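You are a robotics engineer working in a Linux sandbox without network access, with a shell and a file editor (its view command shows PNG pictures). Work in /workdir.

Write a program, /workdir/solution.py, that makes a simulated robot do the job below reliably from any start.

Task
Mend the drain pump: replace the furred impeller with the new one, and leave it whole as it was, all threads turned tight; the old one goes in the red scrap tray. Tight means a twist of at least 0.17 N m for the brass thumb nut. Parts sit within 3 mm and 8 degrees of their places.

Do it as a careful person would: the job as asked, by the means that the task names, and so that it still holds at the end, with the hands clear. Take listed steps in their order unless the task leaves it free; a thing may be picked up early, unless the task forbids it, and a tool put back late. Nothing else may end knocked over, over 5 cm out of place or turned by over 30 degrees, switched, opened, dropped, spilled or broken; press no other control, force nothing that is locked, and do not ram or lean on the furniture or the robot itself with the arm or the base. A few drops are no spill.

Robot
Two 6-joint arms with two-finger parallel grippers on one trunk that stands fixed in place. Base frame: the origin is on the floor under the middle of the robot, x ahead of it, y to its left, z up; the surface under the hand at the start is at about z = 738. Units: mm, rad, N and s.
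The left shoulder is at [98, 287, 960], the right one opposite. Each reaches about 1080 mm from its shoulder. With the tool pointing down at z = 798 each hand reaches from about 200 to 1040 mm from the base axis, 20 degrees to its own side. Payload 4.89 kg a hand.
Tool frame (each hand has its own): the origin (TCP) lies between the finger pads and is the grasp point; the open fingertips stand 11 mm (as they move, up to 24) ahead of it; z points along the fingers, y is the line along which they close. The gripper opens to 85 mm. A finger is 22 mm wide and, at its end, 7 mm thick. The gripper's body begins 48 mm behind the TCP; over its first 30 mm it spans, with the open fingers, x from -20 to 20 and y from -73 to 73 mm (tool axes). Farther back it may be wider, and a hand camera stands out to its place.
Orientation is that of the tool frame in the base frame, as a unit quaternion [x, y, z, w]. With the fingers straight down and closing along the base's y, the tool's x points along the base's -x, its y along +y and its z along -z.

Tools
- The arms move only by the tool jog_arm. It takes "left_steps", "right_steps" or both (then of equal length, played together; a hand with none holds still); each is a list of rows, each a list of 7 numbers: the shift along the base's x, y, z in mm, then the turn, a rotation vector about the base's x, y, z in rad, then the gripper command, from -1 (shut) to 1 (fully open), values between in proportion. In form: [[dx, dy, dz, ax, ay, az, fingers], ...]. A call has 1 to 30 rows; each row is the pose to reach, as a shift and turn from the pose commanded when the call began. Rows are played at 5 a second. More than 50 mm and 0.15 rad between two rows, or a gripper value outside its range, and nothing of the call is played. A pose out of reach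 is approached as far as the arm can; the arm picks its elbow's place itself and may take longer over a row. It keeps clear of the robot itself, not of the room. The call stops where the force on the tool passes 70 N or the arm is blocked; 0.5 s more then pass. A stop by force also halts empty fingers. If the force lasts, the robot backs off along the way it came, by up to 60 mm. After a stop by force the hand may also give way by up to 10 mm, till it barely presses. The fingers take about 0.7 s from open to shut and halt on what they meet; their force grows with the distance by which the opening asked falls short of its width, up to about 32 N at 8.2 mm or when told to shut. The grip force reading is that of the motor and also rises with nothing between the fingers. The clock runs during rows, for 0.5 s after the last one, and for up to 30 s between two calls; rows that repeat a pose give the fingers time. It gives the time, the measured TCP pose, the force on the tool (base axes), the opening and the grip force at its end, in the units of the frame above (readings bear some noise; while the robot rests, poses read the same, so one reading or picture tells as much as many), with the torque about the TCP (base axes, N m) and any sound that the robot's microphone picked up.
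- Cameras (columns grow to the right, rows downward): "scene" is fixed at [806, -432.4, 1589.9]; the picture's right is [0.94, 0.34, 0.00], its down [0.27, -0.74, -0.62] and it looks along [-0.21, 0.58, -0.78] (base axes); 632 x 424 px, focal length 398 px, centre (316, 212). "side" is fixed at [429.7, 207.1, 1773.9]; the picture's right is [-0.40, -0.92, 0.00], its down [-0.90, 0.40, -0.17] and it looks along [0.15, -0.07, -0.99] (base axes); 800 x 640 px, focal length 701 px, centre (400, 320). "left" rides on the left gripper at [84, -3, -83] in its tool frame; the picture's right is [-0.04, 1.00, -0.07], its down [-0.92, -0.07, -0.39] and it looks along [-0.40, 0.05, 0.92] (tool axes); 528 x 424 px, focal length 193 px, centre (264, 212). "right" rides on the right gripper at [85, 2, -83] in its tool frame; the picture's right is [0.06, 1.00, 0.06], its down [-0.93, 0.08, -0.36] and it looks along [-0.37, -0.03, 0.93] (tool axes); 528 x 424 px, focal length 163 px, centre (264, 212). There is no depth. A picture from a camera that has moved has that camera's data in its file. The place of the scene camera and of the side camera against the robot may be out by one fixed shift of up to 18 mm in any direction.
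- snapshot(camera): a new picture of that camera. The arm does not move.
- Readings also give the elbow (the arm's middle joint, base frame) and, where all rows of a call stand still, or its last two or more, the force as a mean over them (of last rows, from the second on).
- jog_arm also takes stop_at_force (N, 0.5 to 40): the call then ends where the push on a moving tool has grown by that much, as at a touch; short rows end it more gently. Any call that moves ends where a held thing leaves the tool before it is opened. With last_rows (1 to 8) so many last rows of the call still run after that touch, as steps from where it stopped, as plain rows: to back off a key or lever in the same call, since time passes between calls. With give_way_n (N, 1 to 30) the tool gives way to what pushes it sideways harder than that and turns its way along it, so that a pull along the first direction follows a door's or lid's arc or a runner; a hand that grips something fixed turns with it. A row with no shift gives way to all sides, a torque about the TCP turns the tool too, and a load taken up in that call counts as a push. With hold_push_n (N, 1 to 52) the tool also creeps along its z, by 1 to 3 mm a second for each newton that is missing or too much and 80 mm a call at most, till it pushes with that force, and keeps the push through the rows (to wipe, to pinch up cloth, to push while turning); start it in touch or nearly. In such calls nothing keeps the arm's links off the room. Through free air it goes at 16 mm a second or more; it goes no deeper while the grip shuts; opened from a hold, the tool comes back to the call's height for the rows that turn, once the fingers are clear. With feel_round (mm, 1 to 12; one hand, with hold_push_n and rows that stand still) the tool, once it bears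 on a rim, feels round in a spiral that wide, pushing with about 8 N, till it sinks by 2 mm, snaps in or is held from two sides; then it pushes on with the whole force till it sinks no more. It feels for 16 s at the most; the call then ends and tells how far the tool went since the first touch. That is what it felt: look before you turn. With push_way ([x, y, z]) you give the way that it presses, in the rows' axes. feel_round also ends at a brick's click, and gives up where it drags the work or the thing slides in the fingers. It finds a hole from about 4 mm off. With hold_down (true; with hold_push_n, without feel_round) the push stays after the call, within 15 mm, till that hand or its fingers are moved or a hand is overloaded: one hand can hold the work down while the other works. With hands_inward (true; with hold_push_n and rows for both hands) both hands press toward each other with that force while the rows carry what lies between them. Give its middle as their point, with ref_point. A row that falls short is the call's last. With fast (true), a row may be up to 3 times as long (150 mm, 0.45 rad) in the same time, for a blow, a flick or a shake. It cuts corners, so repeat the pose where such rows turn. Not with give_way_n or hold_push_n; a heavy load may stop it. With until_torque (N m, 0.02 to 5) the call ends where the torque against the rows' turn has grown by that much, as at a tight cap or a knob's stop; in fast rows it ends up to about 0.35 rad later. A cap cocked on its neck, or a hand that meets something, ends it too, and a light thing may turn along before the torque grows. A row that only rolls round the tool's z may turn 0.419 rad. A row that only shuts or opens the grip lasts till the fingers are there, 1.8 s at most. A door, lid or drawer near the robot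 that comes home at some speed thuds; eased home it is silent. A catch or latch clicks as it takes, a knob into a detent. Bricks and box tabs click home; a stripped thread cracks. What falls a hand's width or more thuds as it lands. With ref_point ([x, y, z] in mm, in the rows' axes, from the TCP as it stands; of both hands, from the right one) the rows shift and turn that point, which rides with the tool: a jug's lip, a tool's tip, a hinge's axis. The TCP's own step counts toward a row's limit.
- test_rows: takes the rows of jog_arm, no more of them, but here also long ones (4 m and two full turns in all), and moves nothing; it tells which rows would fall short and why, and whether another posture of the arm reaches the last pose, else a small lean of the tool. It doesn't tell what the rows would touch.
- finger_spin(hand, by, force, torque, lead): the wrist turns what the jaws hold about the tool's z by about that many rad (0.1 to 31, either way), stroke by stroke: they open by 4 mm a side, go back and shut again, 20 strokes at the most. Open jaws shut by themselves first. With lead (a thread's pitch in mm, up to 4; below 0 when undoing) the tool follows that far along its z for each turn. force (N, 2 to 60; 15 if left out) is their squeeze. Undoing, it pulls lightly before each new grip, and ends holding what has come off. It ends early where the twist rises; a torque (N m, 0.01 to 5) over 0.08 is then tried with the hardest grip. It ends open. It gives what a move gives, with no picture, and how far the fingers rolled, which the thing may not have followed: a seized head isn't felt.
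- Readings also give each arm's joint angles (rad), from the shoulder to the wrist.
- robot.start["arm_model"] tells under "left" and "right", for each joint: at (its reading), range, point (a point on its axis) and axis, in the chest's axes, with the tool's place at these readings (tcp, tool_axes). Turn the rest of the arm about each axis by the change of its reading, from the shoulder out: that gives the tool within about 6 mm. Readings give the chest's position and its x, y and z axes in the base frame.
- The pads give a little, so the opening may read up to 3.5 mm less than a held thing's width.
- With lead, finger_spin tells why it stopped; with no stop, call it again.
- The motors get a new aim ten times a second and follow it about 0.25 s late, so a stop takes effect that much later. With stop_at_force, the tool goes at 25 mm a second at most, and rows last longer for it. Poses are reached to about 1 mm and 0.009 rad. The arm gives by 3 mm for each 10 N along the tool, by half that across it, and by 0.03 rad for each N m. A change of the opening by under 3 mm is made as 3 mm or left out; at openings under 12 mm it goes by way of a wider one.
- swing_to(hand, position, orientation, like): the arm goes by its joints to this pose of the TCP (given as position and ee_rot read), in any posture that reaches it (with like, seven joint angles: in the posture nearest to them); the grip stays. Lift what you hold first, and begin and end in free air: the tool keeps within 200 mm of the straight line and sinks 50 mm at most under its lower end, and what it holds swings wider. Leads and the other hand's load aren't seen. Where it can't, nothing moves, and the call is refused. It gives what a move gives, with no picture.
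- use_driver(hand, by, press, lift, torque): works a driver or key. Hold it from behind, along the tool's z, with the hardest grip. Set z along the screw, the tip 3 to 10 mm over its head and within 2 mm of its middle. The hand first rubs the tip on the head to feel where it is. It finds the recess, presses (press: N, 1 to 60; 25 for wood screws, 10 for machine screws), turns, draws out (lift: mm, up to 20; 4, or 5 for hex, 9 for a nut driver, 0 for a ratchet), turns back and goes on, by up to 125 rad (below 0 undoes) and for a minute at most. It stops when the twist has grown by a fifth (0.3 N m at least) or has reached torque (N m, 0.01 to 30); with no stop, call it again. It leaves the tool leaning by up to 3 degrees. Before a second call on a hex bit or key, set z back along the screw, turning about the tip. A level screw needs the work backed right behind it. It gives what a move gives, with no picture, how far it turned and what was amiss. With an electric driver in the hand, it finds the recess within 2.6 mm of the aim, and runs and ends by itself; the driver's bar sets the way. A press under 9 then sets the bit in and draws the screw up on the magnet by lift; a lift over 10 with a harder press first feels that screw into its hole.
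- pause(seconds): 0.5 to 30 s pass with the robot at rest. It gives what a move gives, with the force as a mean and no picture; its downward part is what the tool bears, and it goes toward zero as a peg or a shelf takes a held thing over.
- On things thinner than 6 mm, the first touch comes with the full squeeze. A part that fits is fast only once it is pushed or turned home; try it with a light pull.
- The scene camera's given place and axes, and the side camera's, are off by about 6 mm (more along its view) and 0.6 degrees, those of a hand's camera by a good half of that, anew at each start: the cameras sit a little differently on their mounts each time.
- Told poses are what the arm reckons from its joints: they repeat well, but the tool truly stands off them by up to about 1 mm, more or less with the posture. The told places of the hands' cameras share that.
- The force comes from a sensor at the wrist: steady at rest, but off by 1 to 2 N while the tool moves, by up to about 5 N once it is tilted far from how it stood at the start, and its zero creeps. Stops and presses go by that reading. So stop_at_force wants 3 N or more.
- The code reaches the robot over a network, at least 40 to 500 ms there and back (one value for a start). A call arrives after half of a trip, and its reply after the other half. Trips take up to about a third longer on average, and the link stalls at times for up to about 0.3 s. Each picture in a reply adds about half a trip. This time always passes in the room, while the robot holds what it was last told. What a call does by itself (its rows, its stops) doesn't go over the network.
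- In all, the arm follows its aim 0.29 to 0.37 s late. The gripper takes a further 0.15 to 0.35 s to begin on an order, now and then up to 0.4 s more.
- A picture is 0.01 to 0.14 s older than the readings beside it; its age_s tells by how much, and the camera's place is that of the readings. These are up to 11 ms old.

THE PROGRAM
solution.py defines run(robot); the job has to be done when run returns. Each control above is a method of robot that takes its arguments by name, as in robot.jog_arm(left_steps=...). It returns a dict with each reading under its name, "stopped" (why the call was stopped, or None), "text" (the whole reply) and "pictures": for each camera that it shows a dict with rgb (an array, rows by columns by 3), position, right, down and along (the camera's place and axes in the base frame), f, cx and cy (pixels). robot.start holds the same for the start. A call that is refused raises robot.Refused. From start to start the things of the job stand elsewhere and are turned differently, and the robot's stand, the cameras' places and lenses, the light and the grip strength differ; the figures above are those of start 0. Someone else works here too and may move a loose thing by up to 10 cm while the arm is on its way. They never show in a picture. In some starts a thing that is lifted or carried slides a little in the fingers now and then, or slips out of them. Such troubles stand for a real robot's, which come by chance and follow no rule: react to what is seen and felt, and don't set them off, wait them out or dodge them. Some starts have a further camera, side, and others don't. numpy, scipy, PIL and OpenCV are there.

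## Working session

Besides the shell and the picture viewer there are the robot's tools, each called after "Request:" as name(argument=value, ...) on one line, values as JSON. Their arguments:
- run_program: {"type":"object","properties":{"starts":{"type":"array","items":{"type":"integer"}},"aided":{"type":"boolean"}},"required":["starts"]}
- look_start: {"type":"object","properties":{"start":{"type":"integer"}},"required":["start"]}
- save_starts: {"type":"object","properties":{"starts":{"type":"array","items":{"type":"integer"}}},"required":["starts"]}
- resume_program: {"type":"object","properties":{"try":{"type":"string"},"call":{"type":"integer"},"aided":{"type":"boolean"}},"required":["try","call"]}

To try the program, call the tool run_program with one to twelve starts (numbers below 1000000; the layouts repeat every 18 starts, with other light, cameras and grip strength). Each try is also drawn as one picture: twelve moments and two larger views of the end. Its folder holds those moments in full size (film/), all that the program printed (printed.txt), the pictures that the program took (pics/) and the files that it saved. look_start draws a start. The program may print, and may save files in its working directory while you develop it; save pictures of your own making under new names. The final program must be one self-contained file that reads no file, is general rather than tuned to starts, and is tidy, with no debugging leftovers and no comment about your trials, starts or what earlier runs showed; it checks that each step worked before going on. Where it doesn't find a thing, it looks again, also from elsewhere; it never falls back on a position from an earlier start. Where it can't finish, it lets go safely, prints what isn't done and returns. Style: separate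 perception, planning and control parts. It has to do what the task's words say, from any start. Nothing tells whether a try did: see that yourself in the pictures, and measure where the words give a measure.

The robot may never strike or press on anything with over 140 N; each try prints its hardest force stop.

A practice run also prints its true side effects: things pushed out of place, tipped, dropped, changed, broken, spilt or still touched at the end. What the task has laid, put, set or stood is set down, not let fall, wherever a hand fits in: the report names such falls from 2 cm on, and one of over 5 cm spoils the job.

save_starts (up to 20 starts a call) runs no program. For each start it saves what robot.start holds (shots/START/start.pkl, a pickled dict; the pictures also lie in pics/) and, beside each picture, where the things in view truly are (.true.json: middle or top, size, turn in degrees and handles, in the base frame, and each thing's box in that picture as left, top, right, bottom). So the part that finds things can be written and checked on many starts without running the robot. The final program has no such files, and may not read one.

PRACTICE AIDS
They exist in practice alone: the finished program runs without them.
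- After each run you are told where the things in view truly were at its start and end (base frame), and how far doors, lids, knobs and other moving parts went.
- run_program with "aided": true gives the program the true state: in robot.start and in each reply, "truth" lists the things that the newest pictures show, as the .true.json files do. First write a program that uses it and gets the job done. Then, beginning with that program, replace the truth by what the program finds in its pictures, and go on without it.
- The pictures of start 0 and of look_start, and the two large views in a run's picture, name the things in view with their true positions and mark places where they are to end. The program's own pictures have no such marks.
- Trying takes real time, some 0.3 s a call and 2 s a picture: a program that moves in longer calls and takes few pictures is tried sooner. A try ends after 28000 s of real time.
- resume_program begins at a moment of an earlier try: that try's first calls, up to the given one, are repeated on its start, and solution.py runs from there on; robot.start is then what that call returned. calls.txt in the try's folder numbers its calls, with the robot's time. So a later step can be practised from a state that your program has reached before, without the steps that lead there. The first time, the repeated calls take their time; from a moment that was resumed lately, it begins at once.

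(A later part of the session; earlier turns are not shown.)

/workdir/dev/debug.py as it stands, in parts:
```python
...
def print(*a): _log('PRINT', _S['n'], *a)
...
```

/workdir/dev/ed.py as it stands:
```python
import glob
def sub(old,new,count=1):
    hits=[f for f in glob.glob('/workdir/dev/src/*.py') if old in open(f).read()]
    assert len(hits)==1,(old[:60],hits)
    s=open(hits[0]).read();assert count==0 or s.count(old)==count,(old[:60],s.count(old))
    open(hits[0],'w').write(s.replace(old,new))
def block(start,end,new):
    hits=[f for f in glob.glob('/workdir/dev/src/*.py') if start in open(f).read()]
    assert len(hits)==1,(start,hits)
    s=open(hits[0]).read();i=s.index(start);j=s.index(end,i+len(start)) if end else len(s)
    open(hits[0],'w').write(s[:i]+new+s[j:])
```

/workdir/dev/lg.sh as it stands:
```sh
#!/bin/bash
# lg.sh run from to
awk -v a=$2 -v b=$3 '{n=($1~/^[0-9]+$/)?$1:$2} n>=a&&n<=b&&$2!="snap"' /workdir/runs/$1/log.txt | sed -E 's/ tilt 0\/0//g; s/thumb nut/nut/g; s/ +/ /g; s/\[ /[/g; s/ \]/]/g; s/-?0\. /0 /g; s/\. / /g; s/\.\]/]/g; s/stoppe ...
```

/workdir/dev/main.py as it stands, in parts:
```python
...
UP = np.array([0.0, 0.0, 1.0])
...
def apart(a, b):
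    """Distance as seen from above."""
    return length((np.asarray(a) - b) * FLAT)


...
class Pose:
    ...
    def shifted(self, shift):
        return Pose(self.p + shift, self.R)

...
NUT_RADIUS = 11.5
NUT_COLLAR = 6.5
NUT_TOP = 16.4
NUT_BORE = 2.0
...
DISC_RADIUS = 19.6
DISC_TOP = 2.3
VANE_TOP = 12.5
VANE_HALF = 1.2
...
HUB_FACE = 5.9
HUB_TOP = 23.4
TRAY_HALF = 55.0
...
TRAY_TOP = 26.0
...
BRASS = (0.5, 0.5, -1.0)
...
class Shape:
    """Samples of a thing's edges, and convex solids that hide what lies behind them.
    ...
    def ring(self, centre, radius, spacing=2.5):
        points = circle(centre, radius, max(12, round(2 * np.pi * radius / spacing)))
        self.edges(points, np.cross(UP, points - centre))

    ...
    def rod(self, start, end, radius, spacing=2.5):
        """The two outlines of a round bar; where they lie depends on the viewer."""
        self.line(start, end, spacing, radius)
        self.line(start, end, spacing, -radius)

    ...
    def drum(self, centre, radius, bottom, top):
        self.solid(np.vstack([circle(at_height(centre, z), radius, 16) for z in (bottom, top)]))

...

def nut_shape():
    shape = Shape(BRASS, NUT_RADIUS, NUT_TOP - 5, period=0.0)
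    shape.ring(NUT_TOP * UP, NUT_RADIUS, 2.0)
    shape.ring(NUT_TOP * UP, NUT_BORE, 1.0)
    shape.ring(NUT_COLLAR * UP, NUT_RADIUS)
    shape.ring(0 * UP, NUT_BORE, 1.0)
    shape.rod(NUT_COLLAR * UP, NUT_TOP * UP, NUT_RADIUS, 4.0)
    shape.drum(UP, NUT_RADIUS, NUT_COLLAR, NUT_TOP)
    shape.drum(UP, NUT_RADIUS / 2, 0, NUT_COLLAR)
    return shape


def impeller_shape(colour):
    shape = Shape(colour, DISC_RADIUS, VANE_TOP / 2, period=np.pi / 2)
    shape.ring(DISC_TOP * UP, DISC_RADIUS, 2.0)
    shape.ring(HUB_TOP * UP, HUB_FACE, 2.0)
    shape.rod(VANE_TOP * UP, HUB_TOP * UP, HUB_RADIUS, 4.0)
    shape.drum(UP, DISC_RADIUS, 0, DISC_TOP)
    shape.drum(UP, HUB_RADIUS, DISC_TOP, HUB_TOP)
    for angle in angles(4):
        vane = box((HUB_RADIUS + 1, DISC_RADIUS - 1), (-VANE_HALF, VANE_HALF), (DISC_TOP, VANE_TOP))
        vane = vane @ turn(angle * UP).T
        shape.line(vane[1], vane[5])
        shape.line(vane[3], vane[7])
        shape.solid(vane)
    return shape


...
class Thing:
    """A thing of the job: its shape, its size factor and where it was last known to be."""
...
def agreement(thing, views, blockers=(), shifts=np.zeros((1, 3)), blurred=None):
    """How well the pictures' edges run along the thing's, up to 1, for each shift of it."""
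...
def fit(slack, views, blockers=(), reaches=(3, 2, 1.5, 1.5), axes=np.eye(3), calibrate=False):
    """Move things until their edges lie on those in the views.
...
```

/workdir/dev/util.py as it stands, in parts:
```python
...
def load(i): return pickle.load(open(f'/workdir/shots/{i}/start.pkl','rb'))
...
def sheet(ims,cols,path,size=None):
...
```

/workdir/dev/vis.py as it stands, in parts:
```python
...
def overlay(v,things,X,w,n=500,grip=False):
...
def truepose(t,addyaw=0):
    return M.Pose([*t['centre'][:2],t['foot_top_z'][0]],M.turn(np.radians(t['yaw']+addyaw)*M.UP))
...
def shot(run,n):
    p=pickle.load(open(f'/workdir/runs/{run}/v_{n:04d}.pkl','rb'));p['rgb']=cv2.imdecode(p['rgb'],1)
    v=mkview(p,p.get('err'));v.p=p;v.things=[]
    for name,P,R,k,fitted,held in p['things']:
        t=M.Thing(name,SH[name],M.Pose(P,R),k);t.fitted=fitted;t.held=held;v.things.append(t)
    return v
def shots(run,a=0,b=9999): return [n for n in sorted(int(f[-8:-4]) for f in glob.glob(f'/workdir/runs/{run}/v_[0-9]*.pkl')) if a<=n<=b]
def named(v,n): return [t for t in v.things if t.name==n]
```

```bash
cd /workdir/dev && grep -E "track_pump" ../runs/019_start16/log.txt | sed -E 's/ +/ /g' | awk '{print $2,$8,$9}' | paste -sd';'; ./lg.sh 019_start5 146 175 175 | grep -vE "track_pump"
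```

```text
17 [819.8 143.3;25 [819.8 143.3;45 [819.7 143.3;53 [820. 143.3;104 [820. 143.8;155 [820. 143.7;201 [820. 143.7;228 [820. 143.7;246 [819.8 143.8;295 [819.8 143.6;317 [819.8 143.9;334 [819.7 143.6;349 [819.8 143.8;357 [820. 143.7;365 [819.8 143.7;382 [819.7 143.6;420 [821.2 150.9;448 [821. 150.9;463 [821.2 150.9;478 [821.2 151.;486 [821.1 151.1;501 [821.4 151.2;509 [821.6 151.2;524 [821.3 151.2;532 [821.4 151.1;547 [821.3 151.2;555 [821.3 151.
 146 t327 l 14 [0 0 0.7 0 0 5.6 -1] -> [685.1 127.4 884.6] w2.81 F [0.6 0.9 2.7] T -0.04 o 22.3 g 37.2 H14
 147 t329 l 4 [0 0 2.5 0 0 0 -1] -> [685.1 127.4 884.6] w2.80 F [2.1 0.4 -4.1] T 0.0 o 22.3 g 36.9 H15
 148 t330 l 1 [0 0 0 0 0 0 -0.2] -> [684.8 127.3 884.9] w2.80 F [-0.7 0.9 0.3] T -0.02 o 32.4 g 0.1 H14
 149 t335 l 17 [0 0 -2.5 0 0 -5.6 -0.2] -> [685 127.9 884.4] w-2.80 F [-1 0.7 0.2] T -0.02 o 32.4 g 0.0 H14
 150 t337 l 1 [0 0 0 0 0 0 -1] -> [684.6 127.3 883.9] w-2.80 F [-0.7 -1.9 0.1] T 0.0 o 23.0 g 36.5 H14
 151 t340 l 14 [0 0 0.7 0 0 5.6 -1] -> [684.8 127.7 884.6] w2.81 F [-2.5 1 -0.4] T -0.03 o 22.3 g 36.6 H14
 152 t342 l 4 [0 0 2.5 0 0 0 -1] -> [684.4 127.5 887] w2.81 F [-0.9 0.7 -0.7] T 0.0 o 22.3 g 36.9 H15
 153 t344 l 4 [0 0 2.5 0 0 0 -1] -> [685.1 127.5 889.2] w2.81 F [-1.1 0.9 -1.1] T -0.02 o 22.3 g 36.8 H14
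 154 t345 l 5 [0 0 12 0 0 0 -1] -> [684.7 127.4 902.1] w2.81 F [-1.2 1.5 -0.6] T -0.02 o 0.0 g 29.6 H14 STOP 5 the held thing left the tool
PRINT 154 setback: the nut slipped out of the fingers
 155 t347 l 1 [0 0 0 0 0 0 -0.8] -> [684.4 127.4 902.3] w2.81 F [-1.2 1.3 -0.6] T 0.0 o 10.1 g 0.1 H14
 156 t348 l 4 [0 -0.1 25 0 0 0 -0.8] -> [684.7 127.3 927.2] w2.81 F [-0.8 1.7 -0.2] T -0.02 o 10.1 g 0.1 H14
 157 t350 r 6 [0 0 16.9 0 0 0 -1] -> [657.3 8.9 794.1] w-1.73 F [2.2 -0.4 -0.5] T 0.17 o 0.0 g 29.7 H-0
 158 t352 r 4 [-56 -39.7 58.2 0 0 0 -1] -> [600.5 -31.1 853] w-1.75 F [2.3 -0.2 -0.3] T 0.17 o 0.0 g 30.0 H0
 159 t358 r 26 [-111.6 -389.3 227.7 0.7 0.9 -2.3 -1] -> [489.8 -420.5 1080.6] w-0.01 F [0.3 0.7 -0.5] T 0.01 o 0.0 g 29.7 H0
 160 t361 l 8 [0.8 -0.3 -20.7 0 0 -1.8 0.6] -> [685.2 127 906.6] w1.00 F [-0.6 1.2 0.3] T -0.03 o 69.5 g 0.0 H-0
 162 t364 l 8 [0 0 0 0 0 -2 0.6] -> [685.2 127 906.8] w-1.00 F [-0.7 1.8 0.9] T -0.01 o 69.5 g 0.1 H-0
SEE 163 find 0.6s True 0.76 nut [685.4 277.3 746.6] err [1.4 -0.7 0.6] yaw 0.0
 164 t367 l 6 [-0.1 150.3 0 0 0 0.2 0.6] -> [685.7 277.6 906] w-1.00 F [-0.9 0.9 0.1] T 0.0 o 69.5 g 0.1 H-0
 166 t370 l 8 [0 0 0 0 0 2 0.6] -> [685.7 277.2 905.9] w1.00 F [-1.5 0.4 0.1] T -0.02 o 69.5 g 0.0 H-0
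SEE 167 find 0.5s True 0.86 nut [684.1 277.6 745.7] err [0.1 -0.4 -0.3] yaw 0.0
 168 t374 l 13 [-1.3 0.3 -102.9 0 0 -1 -0.2] -> [683.7 277.6 803.1] w0.02 F [-1 1.2 0.3] T -0.02 o 32.8 g 0.0 H-0
SEE 169 confirm 0.0s True 0.85 nut [684.2 277.6 746.2] err [0.2 -0.4 0.2] yaw -0.0
 170 t376 l 2 [0.1 0 -2.4 0 0 0 -0.2] -> [684.5 277.8 801] w0.02 F [-0.7 0.7 0.2] T -0.02 o 32.8 g 0.0 H-0
 171 t378 l 8 [0 0 -22 0 0 0 -0.2] stop_at_force=5 -> [684.1 277.5 778.8] w0.02 F [-1.3 1.2 0.5] T 0.0 o 32.8 g 0.1 H-0
 172 t380 l 2 [0 0 0 0 0 0 -0.2] -> [684 277.5 778.9] w0.02 F [-1.2 1.1 0.5] T -0.01 o 32.8 g 0.1 H-0
 173 t381 l 1 [0 0 0 0 0 0 -1] -> [684 277.5 778.9] w0.02 F [-1.4 1.2 0.6] T -0.01 o 22.3 g 36.8 H-1
 174 t383 l 4 [0 0 25 0 0 0 -1] -> [684.7 277.6 803.5] w0.02 F [-0.6 0.4 0] T -0.01 o 22.3 g 37.2 H-0
SEE 175 see_held 0.0s believed nut [684.9 277.7 770.8] err [-0.1 -0.3 -0.2] yaw -0.0 | seen 0.84 nut [685.1 277.4 770.8] err [0.1 -0.6 -0.3] yaw 0.0 tilt 1/0 inhand [0.4 -0.3 
```

```bash
cd /workdir/dev && cat > tt.py <<'E'
import pickle,glob,sys
run,key=sys.argv[1:3]; a,b=(int(x) for x in sys.argv[3:5]) if len(sys.argv)>3 else (0,9999)
seen=set()
for f in sorted(glob.glob(f'/workdir/runs/{run}/v_*.pkl')):
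    p=pickle.load(open(f,'rb')); n=int(f[-8:-4])
    cur=[(tuple(int(c) for c in x['centre']),x['tilt']) for x in p['truth'] if key in x['name'] and 'centre' in x]
    new=[c for c in cur if not any(max(abs(u-v) for u,v in zip(c[0],s[0]))<2 and abs(c[1]-s[1])<3 for s in seen)]
    if new and a<=n<=b: print(n,*new,end=' ; ')
    seen|=set(new)
print()
E
python3 tt.py 019_start5 nut; for n in 241 508 538; do ./lg.sh 019_start5 $((n-2)) $n 150 | grep -v SEE; done; grep "see_held" ../runs/019_start5/log.txt | sed -E 's/ +/ /g; s/thumb nut//g; s/yaw -?0.0//g; s/see_held 0.0s//' | cut -c1-200 | grep -E "SEE (48[0-9]|65[0-9]|64)"; ./lg.sh 019_start16 383 397 140 | grep -v SEE
```

```text
3 ((761, 92, 856), 0) ((685, 127, 855), 0) ((693, 44, 856), 0) ; 94 ((761, 92, 878), 0) ; 97 ((682, 277, 892), 0) ; 99 ((682, 279, 892), 0) ; 107 ((684, 278, 755), 0) ; 161 ((685, 128, 861), 0) ; 175 ((685, 278, 780), 0) ; 188 ((686, 332, 755), 0) ; 239 ((693, 44, 877), 0) ; 248 ((685, 263, 755), 0) ; 262 ((689, 331, 780), 5) ; 265 ((685, 281, 892), 5) ; 267 ((685, 275, 893), 4) ; 275 ((737, 305, 755), 0) ; 289 ((685, 263, 780), 0) ; 302 ((728, 236, 755), 0) ; 313 ((685, 128, 888), 0) ; 316 ((638, 263, 923), 0) ; 318 ((686, 326, 923), 0) ; 326 ((412, 264, 745), 47) ; 481 ((729, 236, 780), 1) ; 484 ((714, 89, 891), 1) ; 486 ((714, 87, 891), 1) ; 488 ((761, 93, 880), 1) ; 494 ((715, 89, 894), 1) ; 496 ((714, 87, 893), 1) ; 507 ((684, 279, 893), 1) ; 537 ((685, 280, 779), 1) ; 545 ((647, 300, 755), 180) ; 571 ((737, 304, 780), 0) ; 589 ((763, 92, 860), 0) ; 603 ((647, 299, 779), 180) ; 606 ((714, 88, 896), 180) ; 610 ((687, 127, 886), 180) ; 622 ((687, 128, 860), 180) ; 647 ((412, 263, 770), 53) ; 650 ((718, 89, 885), 82) ; 652 ((715, 84, 885), 82) ; 654 ((693, 47, 874), 86) ; 657 ((719, 88, 885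), 86) ; 659 ((714, 84, 884), 86) ; 670 ((688, 279, 885), 86) ; 672 ((685, 274, 884), 87) ; 680 ((690, 275, 757), 90) ; 
 240 t533 l 2 [0 0 16.9 0 0 0 -1] -> [691.9 44 919.1] w2.80 F [-1 1.6 -0.2] T -0.01 o 22.3 g 36.9 H15
 241 t536 l 14 [-9.5 233.7 0 0 0 -1.5 -1] -> [682.3 277.8 919.5] w1.00 F [-0.9 1.3 -0.7] T 0.01 o 0.0 g 29.9 H15 heard: thud STOP 14 the held thing le
PRINT 241 setback: the nut slipped out of the fingers
 506 t1031 l 7 [-29.7 190 -0.3 0 0 0.3 -1] -> [683.2 277.5 917.8] w1.00 F [-1.6 1.1 -1.2] T -0.01 o 22.3 g 37.2 H14
 508 t1033 l 8 [0 0 0 0 0 -2 -1] -> [683.3 277.8 917.4] w-0.32 F [-1.8 0.6 -0.6] T -0.01 o 0.0 g 28.5 H15 heard: thud STOP 4 the held thing left the t
PRINT 508 setback: the nut slipped out of the fingers
 536 t1088 l 4 [0 0 25 0 0 0 -1] -> [684.8 279.9 803.8] w-1.30 F [-1.3 0.7 -1.7] T 0.0 o 22.3 g 36.5 H15
 538 t1090 l 6 [0 0 111.9 0 0 0 -1] -> [684.5 279.6 900.6] w-1.30 F [-1.4 1.3 -0.3] T -0.02 o 0.0 g 30.1 H16 STOP 5 the held thing left the tool
PRINT 538 setback: the nut slipped out of the fingers
SEE 481  believed  [728.1 235.9 770.9] err [-0.9 -0.1 -0.1]  tilt 0/1 | seen 0.81  [728.6 235.9 770.6] err [-0.4 -0.1 -0.4]  tilt 0/1 inhand [ 1.1 0. -33.6]
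SEE 488  believed  [761.5 91.8 871.3] err [ 0.5 -1.2 0.3]  tilt 0/1 | seen 0.68  [759.7 93.1 869.2] err [-1.3 0.1 -2.1]  tilt 3/1 inhand [ 2.7 -0.1 -35.4]
SEE 647  believed  [415.3 263.9 758.8] err [-0.7 0.4 4.9]  tilt 20/53 | seen 0.38  [415.5 263.9 759.2] err [-1.2 0.4 4.8]  tilt 24/53 inhand [ 0.1 -0. -32.5]
SEE 654  believed  [694.1 43.6 871.5] err [ 1.1 -3.4 15.1]  tilt 4/86 | seen None
 383 t757 l 11 [35 30.7 -10.6 0 0 1.8 -1] -> [854.5 174.2 906.2] w2.80 F [0.1 0 0] T 0.0 o 23.2 g 90.3 H14
 385 t759 l 4 [0 0 -9 0 0 0 -1] -> [853.8 174 897] w2.80 F [-0.1 -0.1 0.1] T 0.0 o 23.2 g 90.4 H15
 386 t761 l 17 [0 0 -19.9 0 0 0 -1] stop_at_force=4 -> [854.7 174.1 892.7] w2.80 F [0.6 -0.2 0.7] T 0.0 o 23.2 g 90.2 H15 STOP 7 the force o
 387 t776 l 3 [0 0 0 0 0 0 -1] hold_push_n=6 feel_round=3 -> [853.9 184.2 885.8] w2.79 F [4.9 2.5 5.8] T 0.0 o 23.2 g 90.1 H15 the left tool
 388 t778 l 3 [0 0 -1.5 0 0 0 -1] -> [853.9 184.2 885.9] w2.79 F [5.4 3.6 5.6] T 0.0 o 23.2 g 90.5 H13
 389 t781 l 14 [0 0 -0.7 0.1 -0.1 -5.6 -1] until_torque=0.15 -> [854.2 184.9 885.1] w-2.80 F [0.9 1 8.3] T 0.01 o 23.2 g 91.2 H14
 390 t783 l 3 [0 0 1.5 0 0 0 -1] -> [854.2 184.9 885.1] w-2.80 F [1 2 6.4] T 0.0 o 23.2 g 90.0 H14
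 391 t785 l 4 [0 0 2.5 0 0 0 -1] -> [854.1 184.9 885.2] w-2.80 F [2.5 2 1.4] T -0.01 o 23.2 g 90.6 H14
 392 t786 l 3 [0 0 -1.5 0 0 0 -1] -> [854.1 184.8 885.1] w-2.80 F [2.7 1.8 3.2] T -0.02 o 23.2 g 91.1 H14
 393 t788 l 1 [0 0 0 0 0 0 -0.3] -> [853.9 184.8 885.5] w-2.80 F [0.1 -0.2 -0.1] T 0.0 o 32.0 g 0.4 H15
 394 t792 l 17 [0 0 -0.3 0 0 5.6 -0.3] -> [852.5 183.3 882.6] w2.80 F [-0.3 0.2 0] T 0.01 o 32.0 g 0.0 H15
 395 t793 l 2 [1.4 0.9 3.2 0 0 0 -0.3] -> [854.4 184.4 885.8] w2.80 F [-0.3 0 -0.1] T 0.0 o 32.0 g 0.1 H15
 396 t795 l 1 [0 0 0 0 0 0 -1] -> [854.2 184.4 886.1] w2.80 F [-0.1 0.5 0.2] T 0.0 o 23.2 g 90.9 H15
 397 t796 l 3 [0 0 -1.5 0 0 0 -1] -> [854.2 184.4 886.1] w2.80 F [0.2 0.3 3] T -0.01 o 23.2 g 91.0 H14
```

```bash
cd /workdir/dev && grep -h feel_round ../runs/01[459]_start*/log.txt | sed -E 's/ +/ /g; s/.*feel_round=3 -> //; s/ g [0-9.]+//' | cut -c60-260; python3 - <<'E'
from vis import *
run='019_start5'
print(shots(run,586,690))
ims=[]
for ns,X in ((shots(run,592,600),(647,300,755)),(shots(run,636,644),(412,264,745)),(shots(run,679,690),(690,275,757))):
    for n in ns[-3:]:
        ims.append(overlay(shot(run,n),[],X,24,300))
sheet(ims,3,'a.png')
E
```

```text
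e left tool went since the first touch: [-1.0, -0.1, 0.3] stopped in row 3 (left hand): it sank and bears again, or is held from two sides; the commanded pose is now the measured one
0 the left tool went since the first touch: [-0.4, -0.1, -0.8] heard: snap stopped in row 3 (left hand): it sank and bears again, or is held from two sides; the commanded pose is now the measured one
he left tool went since the first touch: [0.0, 0.0, 0.0] stopped in row 3 (left hand): it sank and bears again, or is held from two sides; the commanded pose is now the measured one
the left tool went since the first touch: [-1.6, 0.5, -12.7] heard: snap stopped in row 3 (left hand): it sank and bears again, or is held from two sides; the commanded pose is now the measured one
H15 the left tool went since the first touch: [-0.8, 1.3, -5.7] stopped in row 3 (left hand): it sank and bears again, or is held from two sides; the commanded pose is now the measured one
H-0 the left tool went since the first touch: [-0.9, 0.5, 0.2] stopped in row 3 (left hand): it sank and bears again, or is held from two sides; the commanded pose is now the measured one
 the left tool went since the first touch: [0.0, 0.1, 0.0] stopped in row 3 (left hand): it sank and bears again, or is held from two sides; the commanded pose is now the measured one
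the left tool went since the first touch: [-1.0, 0.0, 0.2] stopped in row 3 (left hand): it sank and bears again, or is held from two sides; the commanded pose is now the measured one
the left tool went since the first touch: [-1.7, 9.5, 0.0]
0 the left tool went since the first touch: [-1.3, 1.2, -11.7] stopped in row 3 (left hand): it sank and bears again, or is held from two sides; the commanded pose is now the measured one
 the left tool went since the first touch: [-0.5, 0.4, -7.1] stopped in row 3 (left hand): it sank and bears again, or is held from two sides; the commanded pose is now the measured one
0 the left tool went since the first touch: [-1.1, 0.4, -11.0] stopped in row 3 (left hand): it sank and bears again, or is held from two sides; the commanded pose is now the measured one
the left tool went since the first touch: [0.2, 0.1, -5.4] stopped in row 3 (left hand): it sank and bears again, or is held from two sides; the commanded pose is now the measured one
[589, 591, 593, 595, 597, 603, 606, 608, 610, 622, 624, 626, 628, 634, 635, 637, 639, 641, 647, 650, 652, 654, 657, 659, 665, 667, 668, 670, 672, 680, 682, 684, 686, 688]
```

View /workdir/dev/a.png

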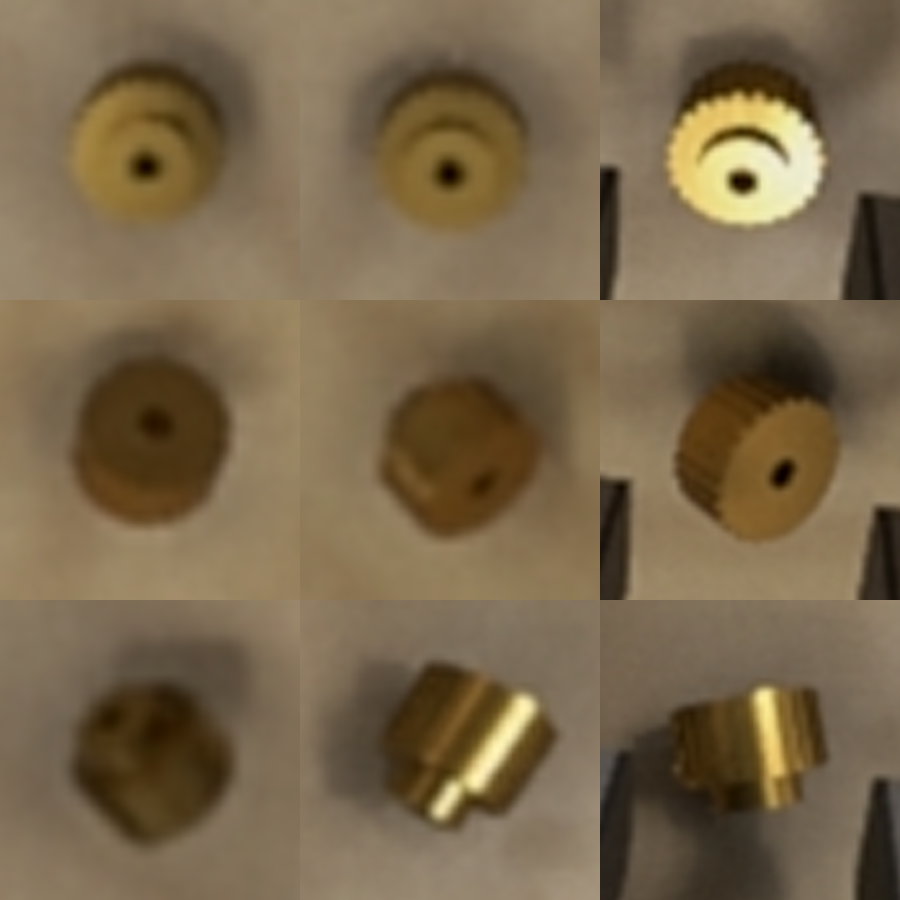

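```bash
cd /workdir/dev && python3 - <<'E'
from ed import *
sub('NUT_COLLAR = 6.5\n','COLLAR_RADIUS = 7.2\nCOLLAR_TOP = 4.6\n')
block('def nut_shape():','def impeller_shape','''def nut_shape():
    shape = Shape(BRASS, NUT_RADIUS, (COLLAR_TOP + NUT_TOP) / 2, period=0.0)
    shape.ring(NUT_TOP * UP, NUT_RADIUS, 2.0)
    shape.ring(NUT_TOP * UP, NUT_BORE, 1.0)
    shape.ring(COLLAR_TOP * UP, NUT_RADIUS)
    shape.ring(0 * UP, COLLAR_RADIUS, 3.0)
    shape.ring(0 * UP, NUT_BORE, 1.0)
    shape.rod(COLLAR_TOP * UP, NUT_TOP * UP, NUT_RADIUS, 3.0)
    shape.rod(0 * UP, COLLAR_TOP * UP, COLLAR_RADIUS)
    shape.drum(UP, NUT_RADIUS, COLLAR_TOP, NUT_TOP)
    shape.drum(UP, COLLAR_RADIUS, 0, COLLAR_TOP)
    return shape


''')
E
cat > dims2.py <<'E'
from vis import *
import functools
runs=['019_start9','019_start10','019_start8','019_start16','015_start0','015_start2','015_start6']
data={}
for run in runs:
    for n in shots(run,26,470):
        v=shot(run,n)
        if v.gripper is None: continue
        k=named(v,'pump')[0].size
        m=[x for x in v.p['truth'] if x['name']=='pump motor']
        dz=named(v,'pump')[0].pose.p[2]-m[0]['foot_top_z'][0] if m else None
        if dz is None: continue
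        for x in v.p['truth']:
            if x['name'] in('red scrap tray','new impeller','brass thumb nut') and x['tilt']==0 and M.apart(x['centre'],v.gripper.pose.p)<40 and abs(x['foot_top_z'][0]-m[0]['foot_top_z'][0])<2:
                data.setdefault(x['name'],{}).setdefault((run,tuple(np.round(np.array(x['centre'])/8))),[truepose(x).shifted(dz*.6*M.UP),1.0 if 'tray' in x['name'] else k,[]])[2].append(v)
def score(name,mk):
    sh=mk();out=[]
    for pose,k,vs in list(data[name].values())[:10]:
        t=M.Thing('t',sh,pose,k);M.fit({t:(1,1,0,0,0,.02)},vs[:5],reaches=(2,1.5));out.append(M.agreement(t,vs[:5])[0])
    return np.mean(out)
for name,mk,ps in (('red scrap tray',M.tray_shape,dict(TRAY_HALF=1,TRAY_TOP=2)),('new impeller',lambda:M.impeller_shape(M.GREY),dict(DISC_RADIUS=.4,DISC_TOP=1,VANE_TOP=1.5,VANE_HALF=.3,HUB_FACE=.4,HUB_TOP=1)),('brass thumb nut',M.nut_shape,dict(NUT_RADIUS=.3,NUT_TOP=.7,COLLAR_TOP=1,NUT_BORE=.3))):
    for p,d in ps.items():
        v0=getattr(M,p);r=[]
        for i in range(-2,3): setattr(M,p,v0+i*d);r.append(score(name,mk))
        setattr(M,p,v0+(np.argmax(r)-2)*d);print(p,v0,d,np.round(r,3).tolist())
E
python3 dims2.py
```

```text
TRAY_HALF 55.0 1 [0.846, 0.873, 0.875, 0.828, 0.718]
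TRAY_TOP 26.0 2 [0.871, 0.88, 0.875, 0.845, 0.779]
DISC_RADIUS 19.6 0.4 [0.564, 0.596, 0.609, 0.6, 0.585]
DISC_TOP 2.3 1 [0.605, 0.61, 0.609, 0.603, 0.591]
VANE_TOP 12.5 1.5 [0.603, 0.61, 0.61, 0.612, 0.589]
VANE_HALF 1.2 0.3 [0.587, 0.601, 0.612, 0.617, 0.614]
HUB_FACE 5.9 0.4 [0.627, 0.624, 0.617, 0.606, 0.592]
HUB_TOP 23.4 1 [0.602, 0.618, 0.627, 0.624, 0.622]
NUT_RADIUS 11.5 0.3 [0.781, 0.785, 0.787, 0.782, 0.772]
NUT_TOP 16.4 0.7 [0.764, 0.777, 0.787, 0.79, 0.785]
COLLAR_TOP 4.6 1 [0.781, 0.787, 0.79, 0.79, 0.79]
NUT_BORE 2.0 0.3 [0.765, 0.78, 0.79, 0.796, 0.799]
```

```bash
cd /workdir/dev; wc -l src/*.py; cat src/a_geometry.py src/b_models.py
```

```text
  117 src/a_geometry.py
  300 src/b_models.py
  364 src/c_perception.py
  143 src/d_planning.py
  163 src/e_control.py
  641 src/f_job.py
 1728 total
"""Mend the drain pump: swap its furred impeller for the new one and close it up again.

The file has five parts: geometry, models of the things, perception, planning and control.
The job's steps at the end tie them together. Units are mm, rad, N and N m.
"""
import itertools

import cv2
import numpy as np
from scipy.spatial import ConvexHull
from scipy.spatial.transform import Rotation


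class Setback(Exception):
    """A step did not work out; it may be tried again."""


# ======================================================================================
# Geometry
# ======================================================================================

UP = np.array([0.0, 0.0, 1.0])
FLAT = np.array([1.0, 1.0, 0.0])


def length(vectors):
    return np.linalg.norm(vectors, axis=-1)


def unit(vectors):
    return vectors / np.maximum(length(vectors), 1e-9)[..., None]


def apart(a, b):
    """Distance as seen from above."""
    return length((np.asarray(a) - b) * FLAT)


def at_height(point, z):
    return np.array([point[0], point[1], z], float)


def heading(angle):
    return np.array([np.cos(angle), np.sin(angle), 0.0])


def bearing(vector):
    return np.arctan2(vector[1], vector[0])


def wrap(angle, period=2 * np.pi):
    return (angle + period / 2) % period - period / 2


def turn(vector):
    return Rotation.from_rotvec(vector).as_matrix()


def turn_vector(matrix):
    return Rotation.from_matrix(matrix).as_rotvec()


def lean_towards(axis):
    """The shortest turn, as a vector, that takes the vertical to this axis."""
    hinge = np.cross(UP, axis)
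    angle = np.arctan2(length(hinge), axis[2])
    return angle * (unit(hinge) if length(hinge) > 1e-6 else heading(0.0))


def angles(count, period=2 * np.pi):
    return np.arange(count) * period / count


def circle(centre, radius, count):
    return np.asarray(centre, float) + radius * np.array([heading(a) for a in angles(count)])


def box(xs, ys, zs):
    return np.array(list(itertools.product(xs, ys, zs)), float)


class Pose:
    """A position p and a rotation matrix R."""

    def __init__(self, p, R=None):
        self.p = np.array(p, float)
        self.R = np.eye(3) if R is None else np.array(R, float)

    @classmethod
    def facing(cls, p, yaw, lean=(0.0, 0.0, 0.0)):
        return cls(p, turn(lean) @ turn(yaw * UP))

    def __matmul__(self, other):
        return Pose(self.apply(other.p), self.R @ other.R)

    def apply(self, points):
        return np.asarray(points) @ self.R.T + self.p

    def inverse(self):
        return Pose(-self.R.T @ self.p, self.R.T)

    def shifted(self, shift):
        return Pose(self.p + shift, self.R)

    @property
    def lean(self):
        return lean_towards(self.R[:, 2])

    @property
    def tilt(self):
        return length(self.lean)

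    @property
    def yaw(self):
        return bearing(turn(-self.lean) @ self.R[:, 0])


# ======================================================================================
# Models: nominal sizes, each in its thing's own frame with the origin under its middle.
# The pump's parts share one size factor, which is measured.
# ======================================================================================

TABLE_Z = 738.0
BOARD_THICKNESS = 11.0

BASE_HALF_X = 79.0
BASE_HALF_Y = 65.0
BASE_TOP = 17.4
PLATE_TOP = 66.0
PLATE_CIRCLE = 40.7
PLATE_CORNER = 20.3
SEAL_INNER = 23.1
SEAL_OUTER = 25.9
STUD_CIRCLE = 46.3
STUD_ANGLES = np.radians([90, 210, 330])
STUD_TOP = 109.0
HOUSING_SEAT = 66.7
IMPELLER_SEAT = 69.0
NUT_SEAT = 96.4
NUT_UNDER_RIM = 4.1

HOUSING_RADIUS = 26.5
HOUSING_SHOULDER = 28.2
HOUSING_TOP = 50.8
INLET_RADIUS = 15.0
INLET_BORE = 11.9
EAR_RADIUS = 8.5
EAR_TOP = 29.8
ARM_HALF = 6.6
OUTLET_RADIUS = 10.4
OUTLET_HEIGHT = 15.2
OUTLET_END = 55.0

NUT_RADIUS = 11.5
COLLAR_RADIUS = 7.2
COLLAR_TOP = 4.6
NUT_TOP = 16.4
NUT_BORE = 2.0
THREAD_PITCH = 0.8

DISC_RADIUS = 19.6
DISC_TOP = 2.3
VANE_TOP = 12.5
VANE_HALF = 1.2
HUB_RADIUS = 6.4
HUB_FACE = 5.9
HUB_TOP = 23.4

TRAY_HALF = 55.0
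TRAY_FLOOR = 4.0
TRAY_TOP = 26.0

GREY = (-1.0, 0.0, 1.0)
BRASS = (0.5, 0.5, -1.0)
RED = (1.0, -1.0, 0.0)
DARK = (-1.0, 0.0, 0.0)


class Shape:
    """Samples of a thing's edges, and convex solids that hide what lies behind them.

    From afar the thing is a spot of some colour, radius and height. It looks the same
    again after a turn by its period (0 for a round thing).
    """

    def __init__(self, colour=None, radius=0.0, height=0.0, period=2 * np.pi):
        self.colour, self.radius, self.height, self.period = colour, radius, height, period
        self.points = np.zeros((0, 3))
        self.tangents = np.zeros((0, 3))
        self.girths = np.zeros(0)
        self.solids = []
        self.pieces = []

    @property
    def corners(self):
        return np.vstack(self.pieces)

    def edges(self, points, tangents, girth=0.0):
        self.points = np.vstack([self.points, points])
        self.tangents = np.vstack([self.tangents, np.broadcast_to(unit(tangents), points.shape)])
        self.girths = np.append(self.girths, np.full(len(points), girth))

    def ring(self, centre, radius, spacing=2.5):
        points = circle(centre, radius, max(12, round(2 * np.pi * radius / spacing)))
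        self.edges(points, np.cross(UP, points - centre))

    def line(self, start, end, spacing=2.5, girth=0.0):
        along = np.subtract(end, start).astype(float)
        count = max(1, round(length(along) / spacing))
        self.edges(start + np.outer((np.arange(count) + 0.5) / count, along), along, girth)

    def rod(self, start, end, radius, spacing=2.5):
        """The two outlines of a round bar; where they lie depends on the viewer."""
        self.line(start, end, spacing, radius)
        self.line(start, end, spacing, -radius)

    def solid(self, corners):
        self.solids.append(np.unique(ConvexHull(corners).equations.round(5), axis=0))
        self.pieces.append(np.asarray(corners, float))

    def drum(self, centre, radius, bottom, top):
        self.solid(np.vstack([circle(at_height(centre, z), radius, 16) for z in (bottom, top)]))

    def hides(self, points, eye):
        """Which of the points can't be seen from the eye, all in the shape's frame."""
        hidden = np.zeros(len(points), bool)
        for planes in self.solids:
            room = -(points @ planes[:, :3].T + planes[:, 3] + 0.2)
            rate = (eye - points) @ planes[:, :3].T
            crossing = room / np.where(rate == 0, 1e-9, rate)
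            enter = np.where(rate < 0, crossing, 0).max(axis=1)
            leave = np.where(rate >= 0, crossing, 1).min(axis=1)
            hidden |= enter < leave
        return hidden

    def clearance(self, points):
        """A lower bound on the distance between the points and the solids."""
        return min((points @ planes[:, :3].T + planes[:, 3]).max(axis=1).min()
                   for planes in self.solids)

    def joined(self, *parts):
        """This shape with others, each given as (shape, place), fitted to it."""
        whole = Shape(self.colour, self.radius, self.height, self.period)
        for shape, place in ((self, np.zeros(3)),) + parts:
            whole.edges(shape.points + place, shape.tangents, shape.girths)
            whole.solids += [np.column_stack([s[:, :3], s[:, 3] - s[:, :3] @ place])
                             for s in shape.solids]
            whole.pieces += [corners + place for corners in shape.pieces]
        return whole


def stud_place(stud, z):
    return STUD_CIRCLE * heading(STUD_ANGLES[stud]) + z * UP


def motor_shape():
    shape = Shape(GREY, 45.0, PLATE_TOP + 12)
    x, y = BASE_HALF_X, BASE_HALF_Y
    corners = np.array([[x, y, BASE_TOP], [-x, y, BASE_TOP], [-x, -y, BASE_TOP], [x, -y, BASE_TOP]])
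    for i in range(4):
        shape.line(corners[i - 1], corners[i], 8.0)
    shape.solid(box((-x, x), (-y, y), (0, BASE_TOP)))
    shape.solid(box((-50, 50), (-30, 30), (BASE_TOP, 42)))
    shape.solid(box((-24, 24), (-48, 30), (BASE_TOP, 58)))
    lobes = [PLATE_CIRCLE * heading(angle) + PLATE_TOP * UP for angle in STUD_ANGLES]
    for stud, angle in enumerate(STUD_ANGLES):
        side = PLATE_CORNER * heading(angle - np.pi / 3)
        shape.line(lobes[stud - 1] + side, lobes[stud] + side, 3.0)
        spokes = np.array([heading(angle + a) for a in np.linspace(-0.95, 0.95, 14)])
        shape.edges(lobes[stud] + PLATE_CORNER * spokes, np.cross(UP, spokes))
        shape.drum(stud_place(stud, 0), 3.5, PLATE_TOP, STUD_TOP)
    shape.solid(np.vstack([circle(lobe - below * UP, PLATE_CORNER, 12)
                           for lobe in lobes for below in (0, 3)]))
    for radius in (SEAL_INNER, SEAL_OUTER):
        shape.ring(PLATE_TOP * UP, radius, 4.0)
    return shape


def housing_shape():
    shape = Shape(GREY, 28.0, HOUSING_SHOULDER)
    shape.ring(HOUSING_TOP * UP, INLET_BORE, 1.5)
    shape.ring(HOUSING_TOP * UP, INLET_RADIUS, 4.0)
    shape.ring(HOUSING_SHOULDER * UP, HOUSING_RADIUS, 4.0)
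    shape.drum(UP, INLET_RADIUS, HOUSING_SHOULDER, HOUSING_TOP)
    shape.drum(UP, HOUSING_RADIUS, 0, HOUSING_SHOULDER)
    for stud, angle in enumerate(STUD_ANGLES):
        ear, out = stud_place(stud, EAR_TOP), heading(angle)
        side = ARM_HALF * np.cross(UP, out)
        spokes = np.array([heading(angle + a) for a in np.linspace(-2.1, 2.1, 18)])
        shape.edges(ear + EAR_RADIUS * spokes, np.cross(UP, spokes))
        shape.drum(ear, EAR_RADIUS, EAR_TOP - 5, EAR_TOP)
        ends = [ear - back * out + way * side for way in (-1, 1) for back in (7, 20)]
        shape.line(*ends[:2])
        shape.line(*ends[2:])
        shape.solid(np.vstack([ends, ends - 5 * UP]))
    r, z = OUTLET_RADIUS, OUTLET_HEIGHT
    shape.rod((0, -HOUSING_RADIUS - 2, z), (0, 2 - OUTLET_END, z), r, 2.0)
    shape.solid([(r * np.cos(a), y, z + r * np.sin(a)) for a in angles(12) for y in (0, -OUTLET_END)])
    return shape


def nut_shape():
    shape = Shape(BRASS, NUT_RADIUS, (COLLAR_TOP + NUT_TOP) / 2, period=0.0)
    shape.ring(NUT_TOP * UP, NUT_RADIUS, 2.0)
    shape.ring(NUT_TOP * UP, NUT_BORE, 1.0)
    shape.ring(COLLAR_TOP * UP, NUT_RADIUS)
    shape.ring(0 * UP, COLLAR_RADIUS, 3.0)
    shape.ring(0 * UP, NUT_BORE, 1.0)
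    shape.rod(COLLAR_TOP * UP, NUT_TOP * UP, NUT_RADIUS, 3.0)
    shape.rod(0 * UP, COLLAR_TOP * UP, COLLAR_RADIUS)
    shape.drum(UP, NUT_RADIUS, COLLAR_TOP, NUT_TOP)
    shape.drum(UP, COLLAR_RADIUS, 0, COLLAR_TOP)
    return shape


def impeller_shape(colour):
    shape = Shape(colour, DISC_RADIUS, VANE_TOP / 2, period=np.pi / 2)
    shape.ring(DISC_TOP * UP, DISC_RADIUS, 2.0)
    shape.ring(HUB_TOP * UP, HUB_FACE, 2.0)
    shape.rod(VANE_TOP * UP, HUB_TOP * UP, HUB_RADIUS, 4.0)
    shape.drum(UP, DISC_RADIUS, 0, DISC_TOP)
    shape.drum(UP, HUB_RADIUS, DISC_TOP, HUB_TOP)
    for angle in angles(4):
        vane = box((HUB_RADIUS + 1, DISC_RADIUS - 1), (-VANE_HALF, VANE_HALF), (DISC_TOP, VANE_TOP))
        vane = vane @ turn(angle * UP).T
        shape.line(vane[1], vane[5])
        shape.line(vane[3], vane[7])
        shape.solid(vane)
    return shape


def tray_shape():
    shape = Shape(RED, TRAY_HALF, TRAY_TOP / 2, period=np.pi / 2)
    for angle in angles(4):
        wall = box((TRAY_HALF - 3, TRAY_HALF), (8 - TRAY_HALF, TRAY_HALF - 8), (0, TRAY_TOP))
        wall = wall @ turn(angle * UP).T
        shape.line(wall[5], wall[7], 4.0)
        shape.line(wall[1], wall[3], 12.0)
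        shape.solid(wall)
    shape.solid(box((-TRAY_HALF, TRAY_HALF), (-TRAY_HALF, TRAY_HALF), (0, TRAY_FLOOR)))
    return shape


def fingertip_reach(opening):
    """How far the fingertips stand ahead of the TCP."""
    return np.interp(opening, (0, 26, 32, 40, 50, 70, 85), (24, 24, 23.3, 22.5, 20.9, 16.5, 11))


def gripper_shape(opening):
    """The fingers, their links and the palm, in the hand's frame.

    That is the tool frame turned over: z points from the fingertips to the wrist, and the
    camera sits on the side of -x.
    """
    shape, gap, tip = Shape(), opening / 2, -fingertip_reach(opening)
    for side in (-1, 1):
        pad = box((-11.5, 11.5), (gap, gap + 8), (tip, tip + 40))
        link = np.vstack([box((-9, 9), (gap + 6, gap + 15), (tip + 14,)),
                          box((-20, 20), (gap + 3, gap + 25), (tip + 45,)),
                          box((-20, 20), (8, 63 + gap / 4), (82,))])
        shape.solid(pad * (1, side, 1))
        shape.solid(link * (1, side, 1))
    shape.solid(box((-22, 22), (-45, 45), (55, 130)))
    return shape


MOTOR = motor_shape()
HOUSING = housing_shape()
NUT = nut_shape()
NEW_IMPELLER = impeller_shape(GREY)
OLD_IMPELLER = impeller_shape(DARK)
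TRAY = tray_shape()


class Thing:
    """A thing of the job: its shape, its size factor and where it was last known to be."""

    def __init__(self, name, shape, pose=None, size=1.0):
        self.name, self.shape, self.pose, self.size = name, shape, pose, size

    def at(self, pose):
        return Thing(self.name, self.shape, pose, self.size)

    def point(self, local):
        return self.pose.apply(self.size * np.asarray(local))

    def local(self, points):
        return self.pose.inverse().apply(points) / self.size

    @property
    def middle(self):
        return self.point(self.shape.height * UP)

    @property
    def corners(self):
        return self.point(self.shape.corners)

    @property
    def lowest(self):
        return self.corners[:, 2].min()

    def pieces(self):
        return [self.point(corners) for corners in self.shape.pieces]

    def outline(self, eye):
        """Edge points and their tangents in the base frame, for a viewer at eye."""
        points, tangents = self.point(self.shape.points), self.shape.tangents @ self.pose.R.T
        across = unit(np.cross(tangents, eye - points))
        return points + self.size * self.shape.girths[:, None] * across, tangents

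    def hides(self, points, eye):
        return self.shape.hides(self.local(points), self.local(eye))

    def clearance(self, points):
        return self.size * self.shape.clearance(self.local(points))
```

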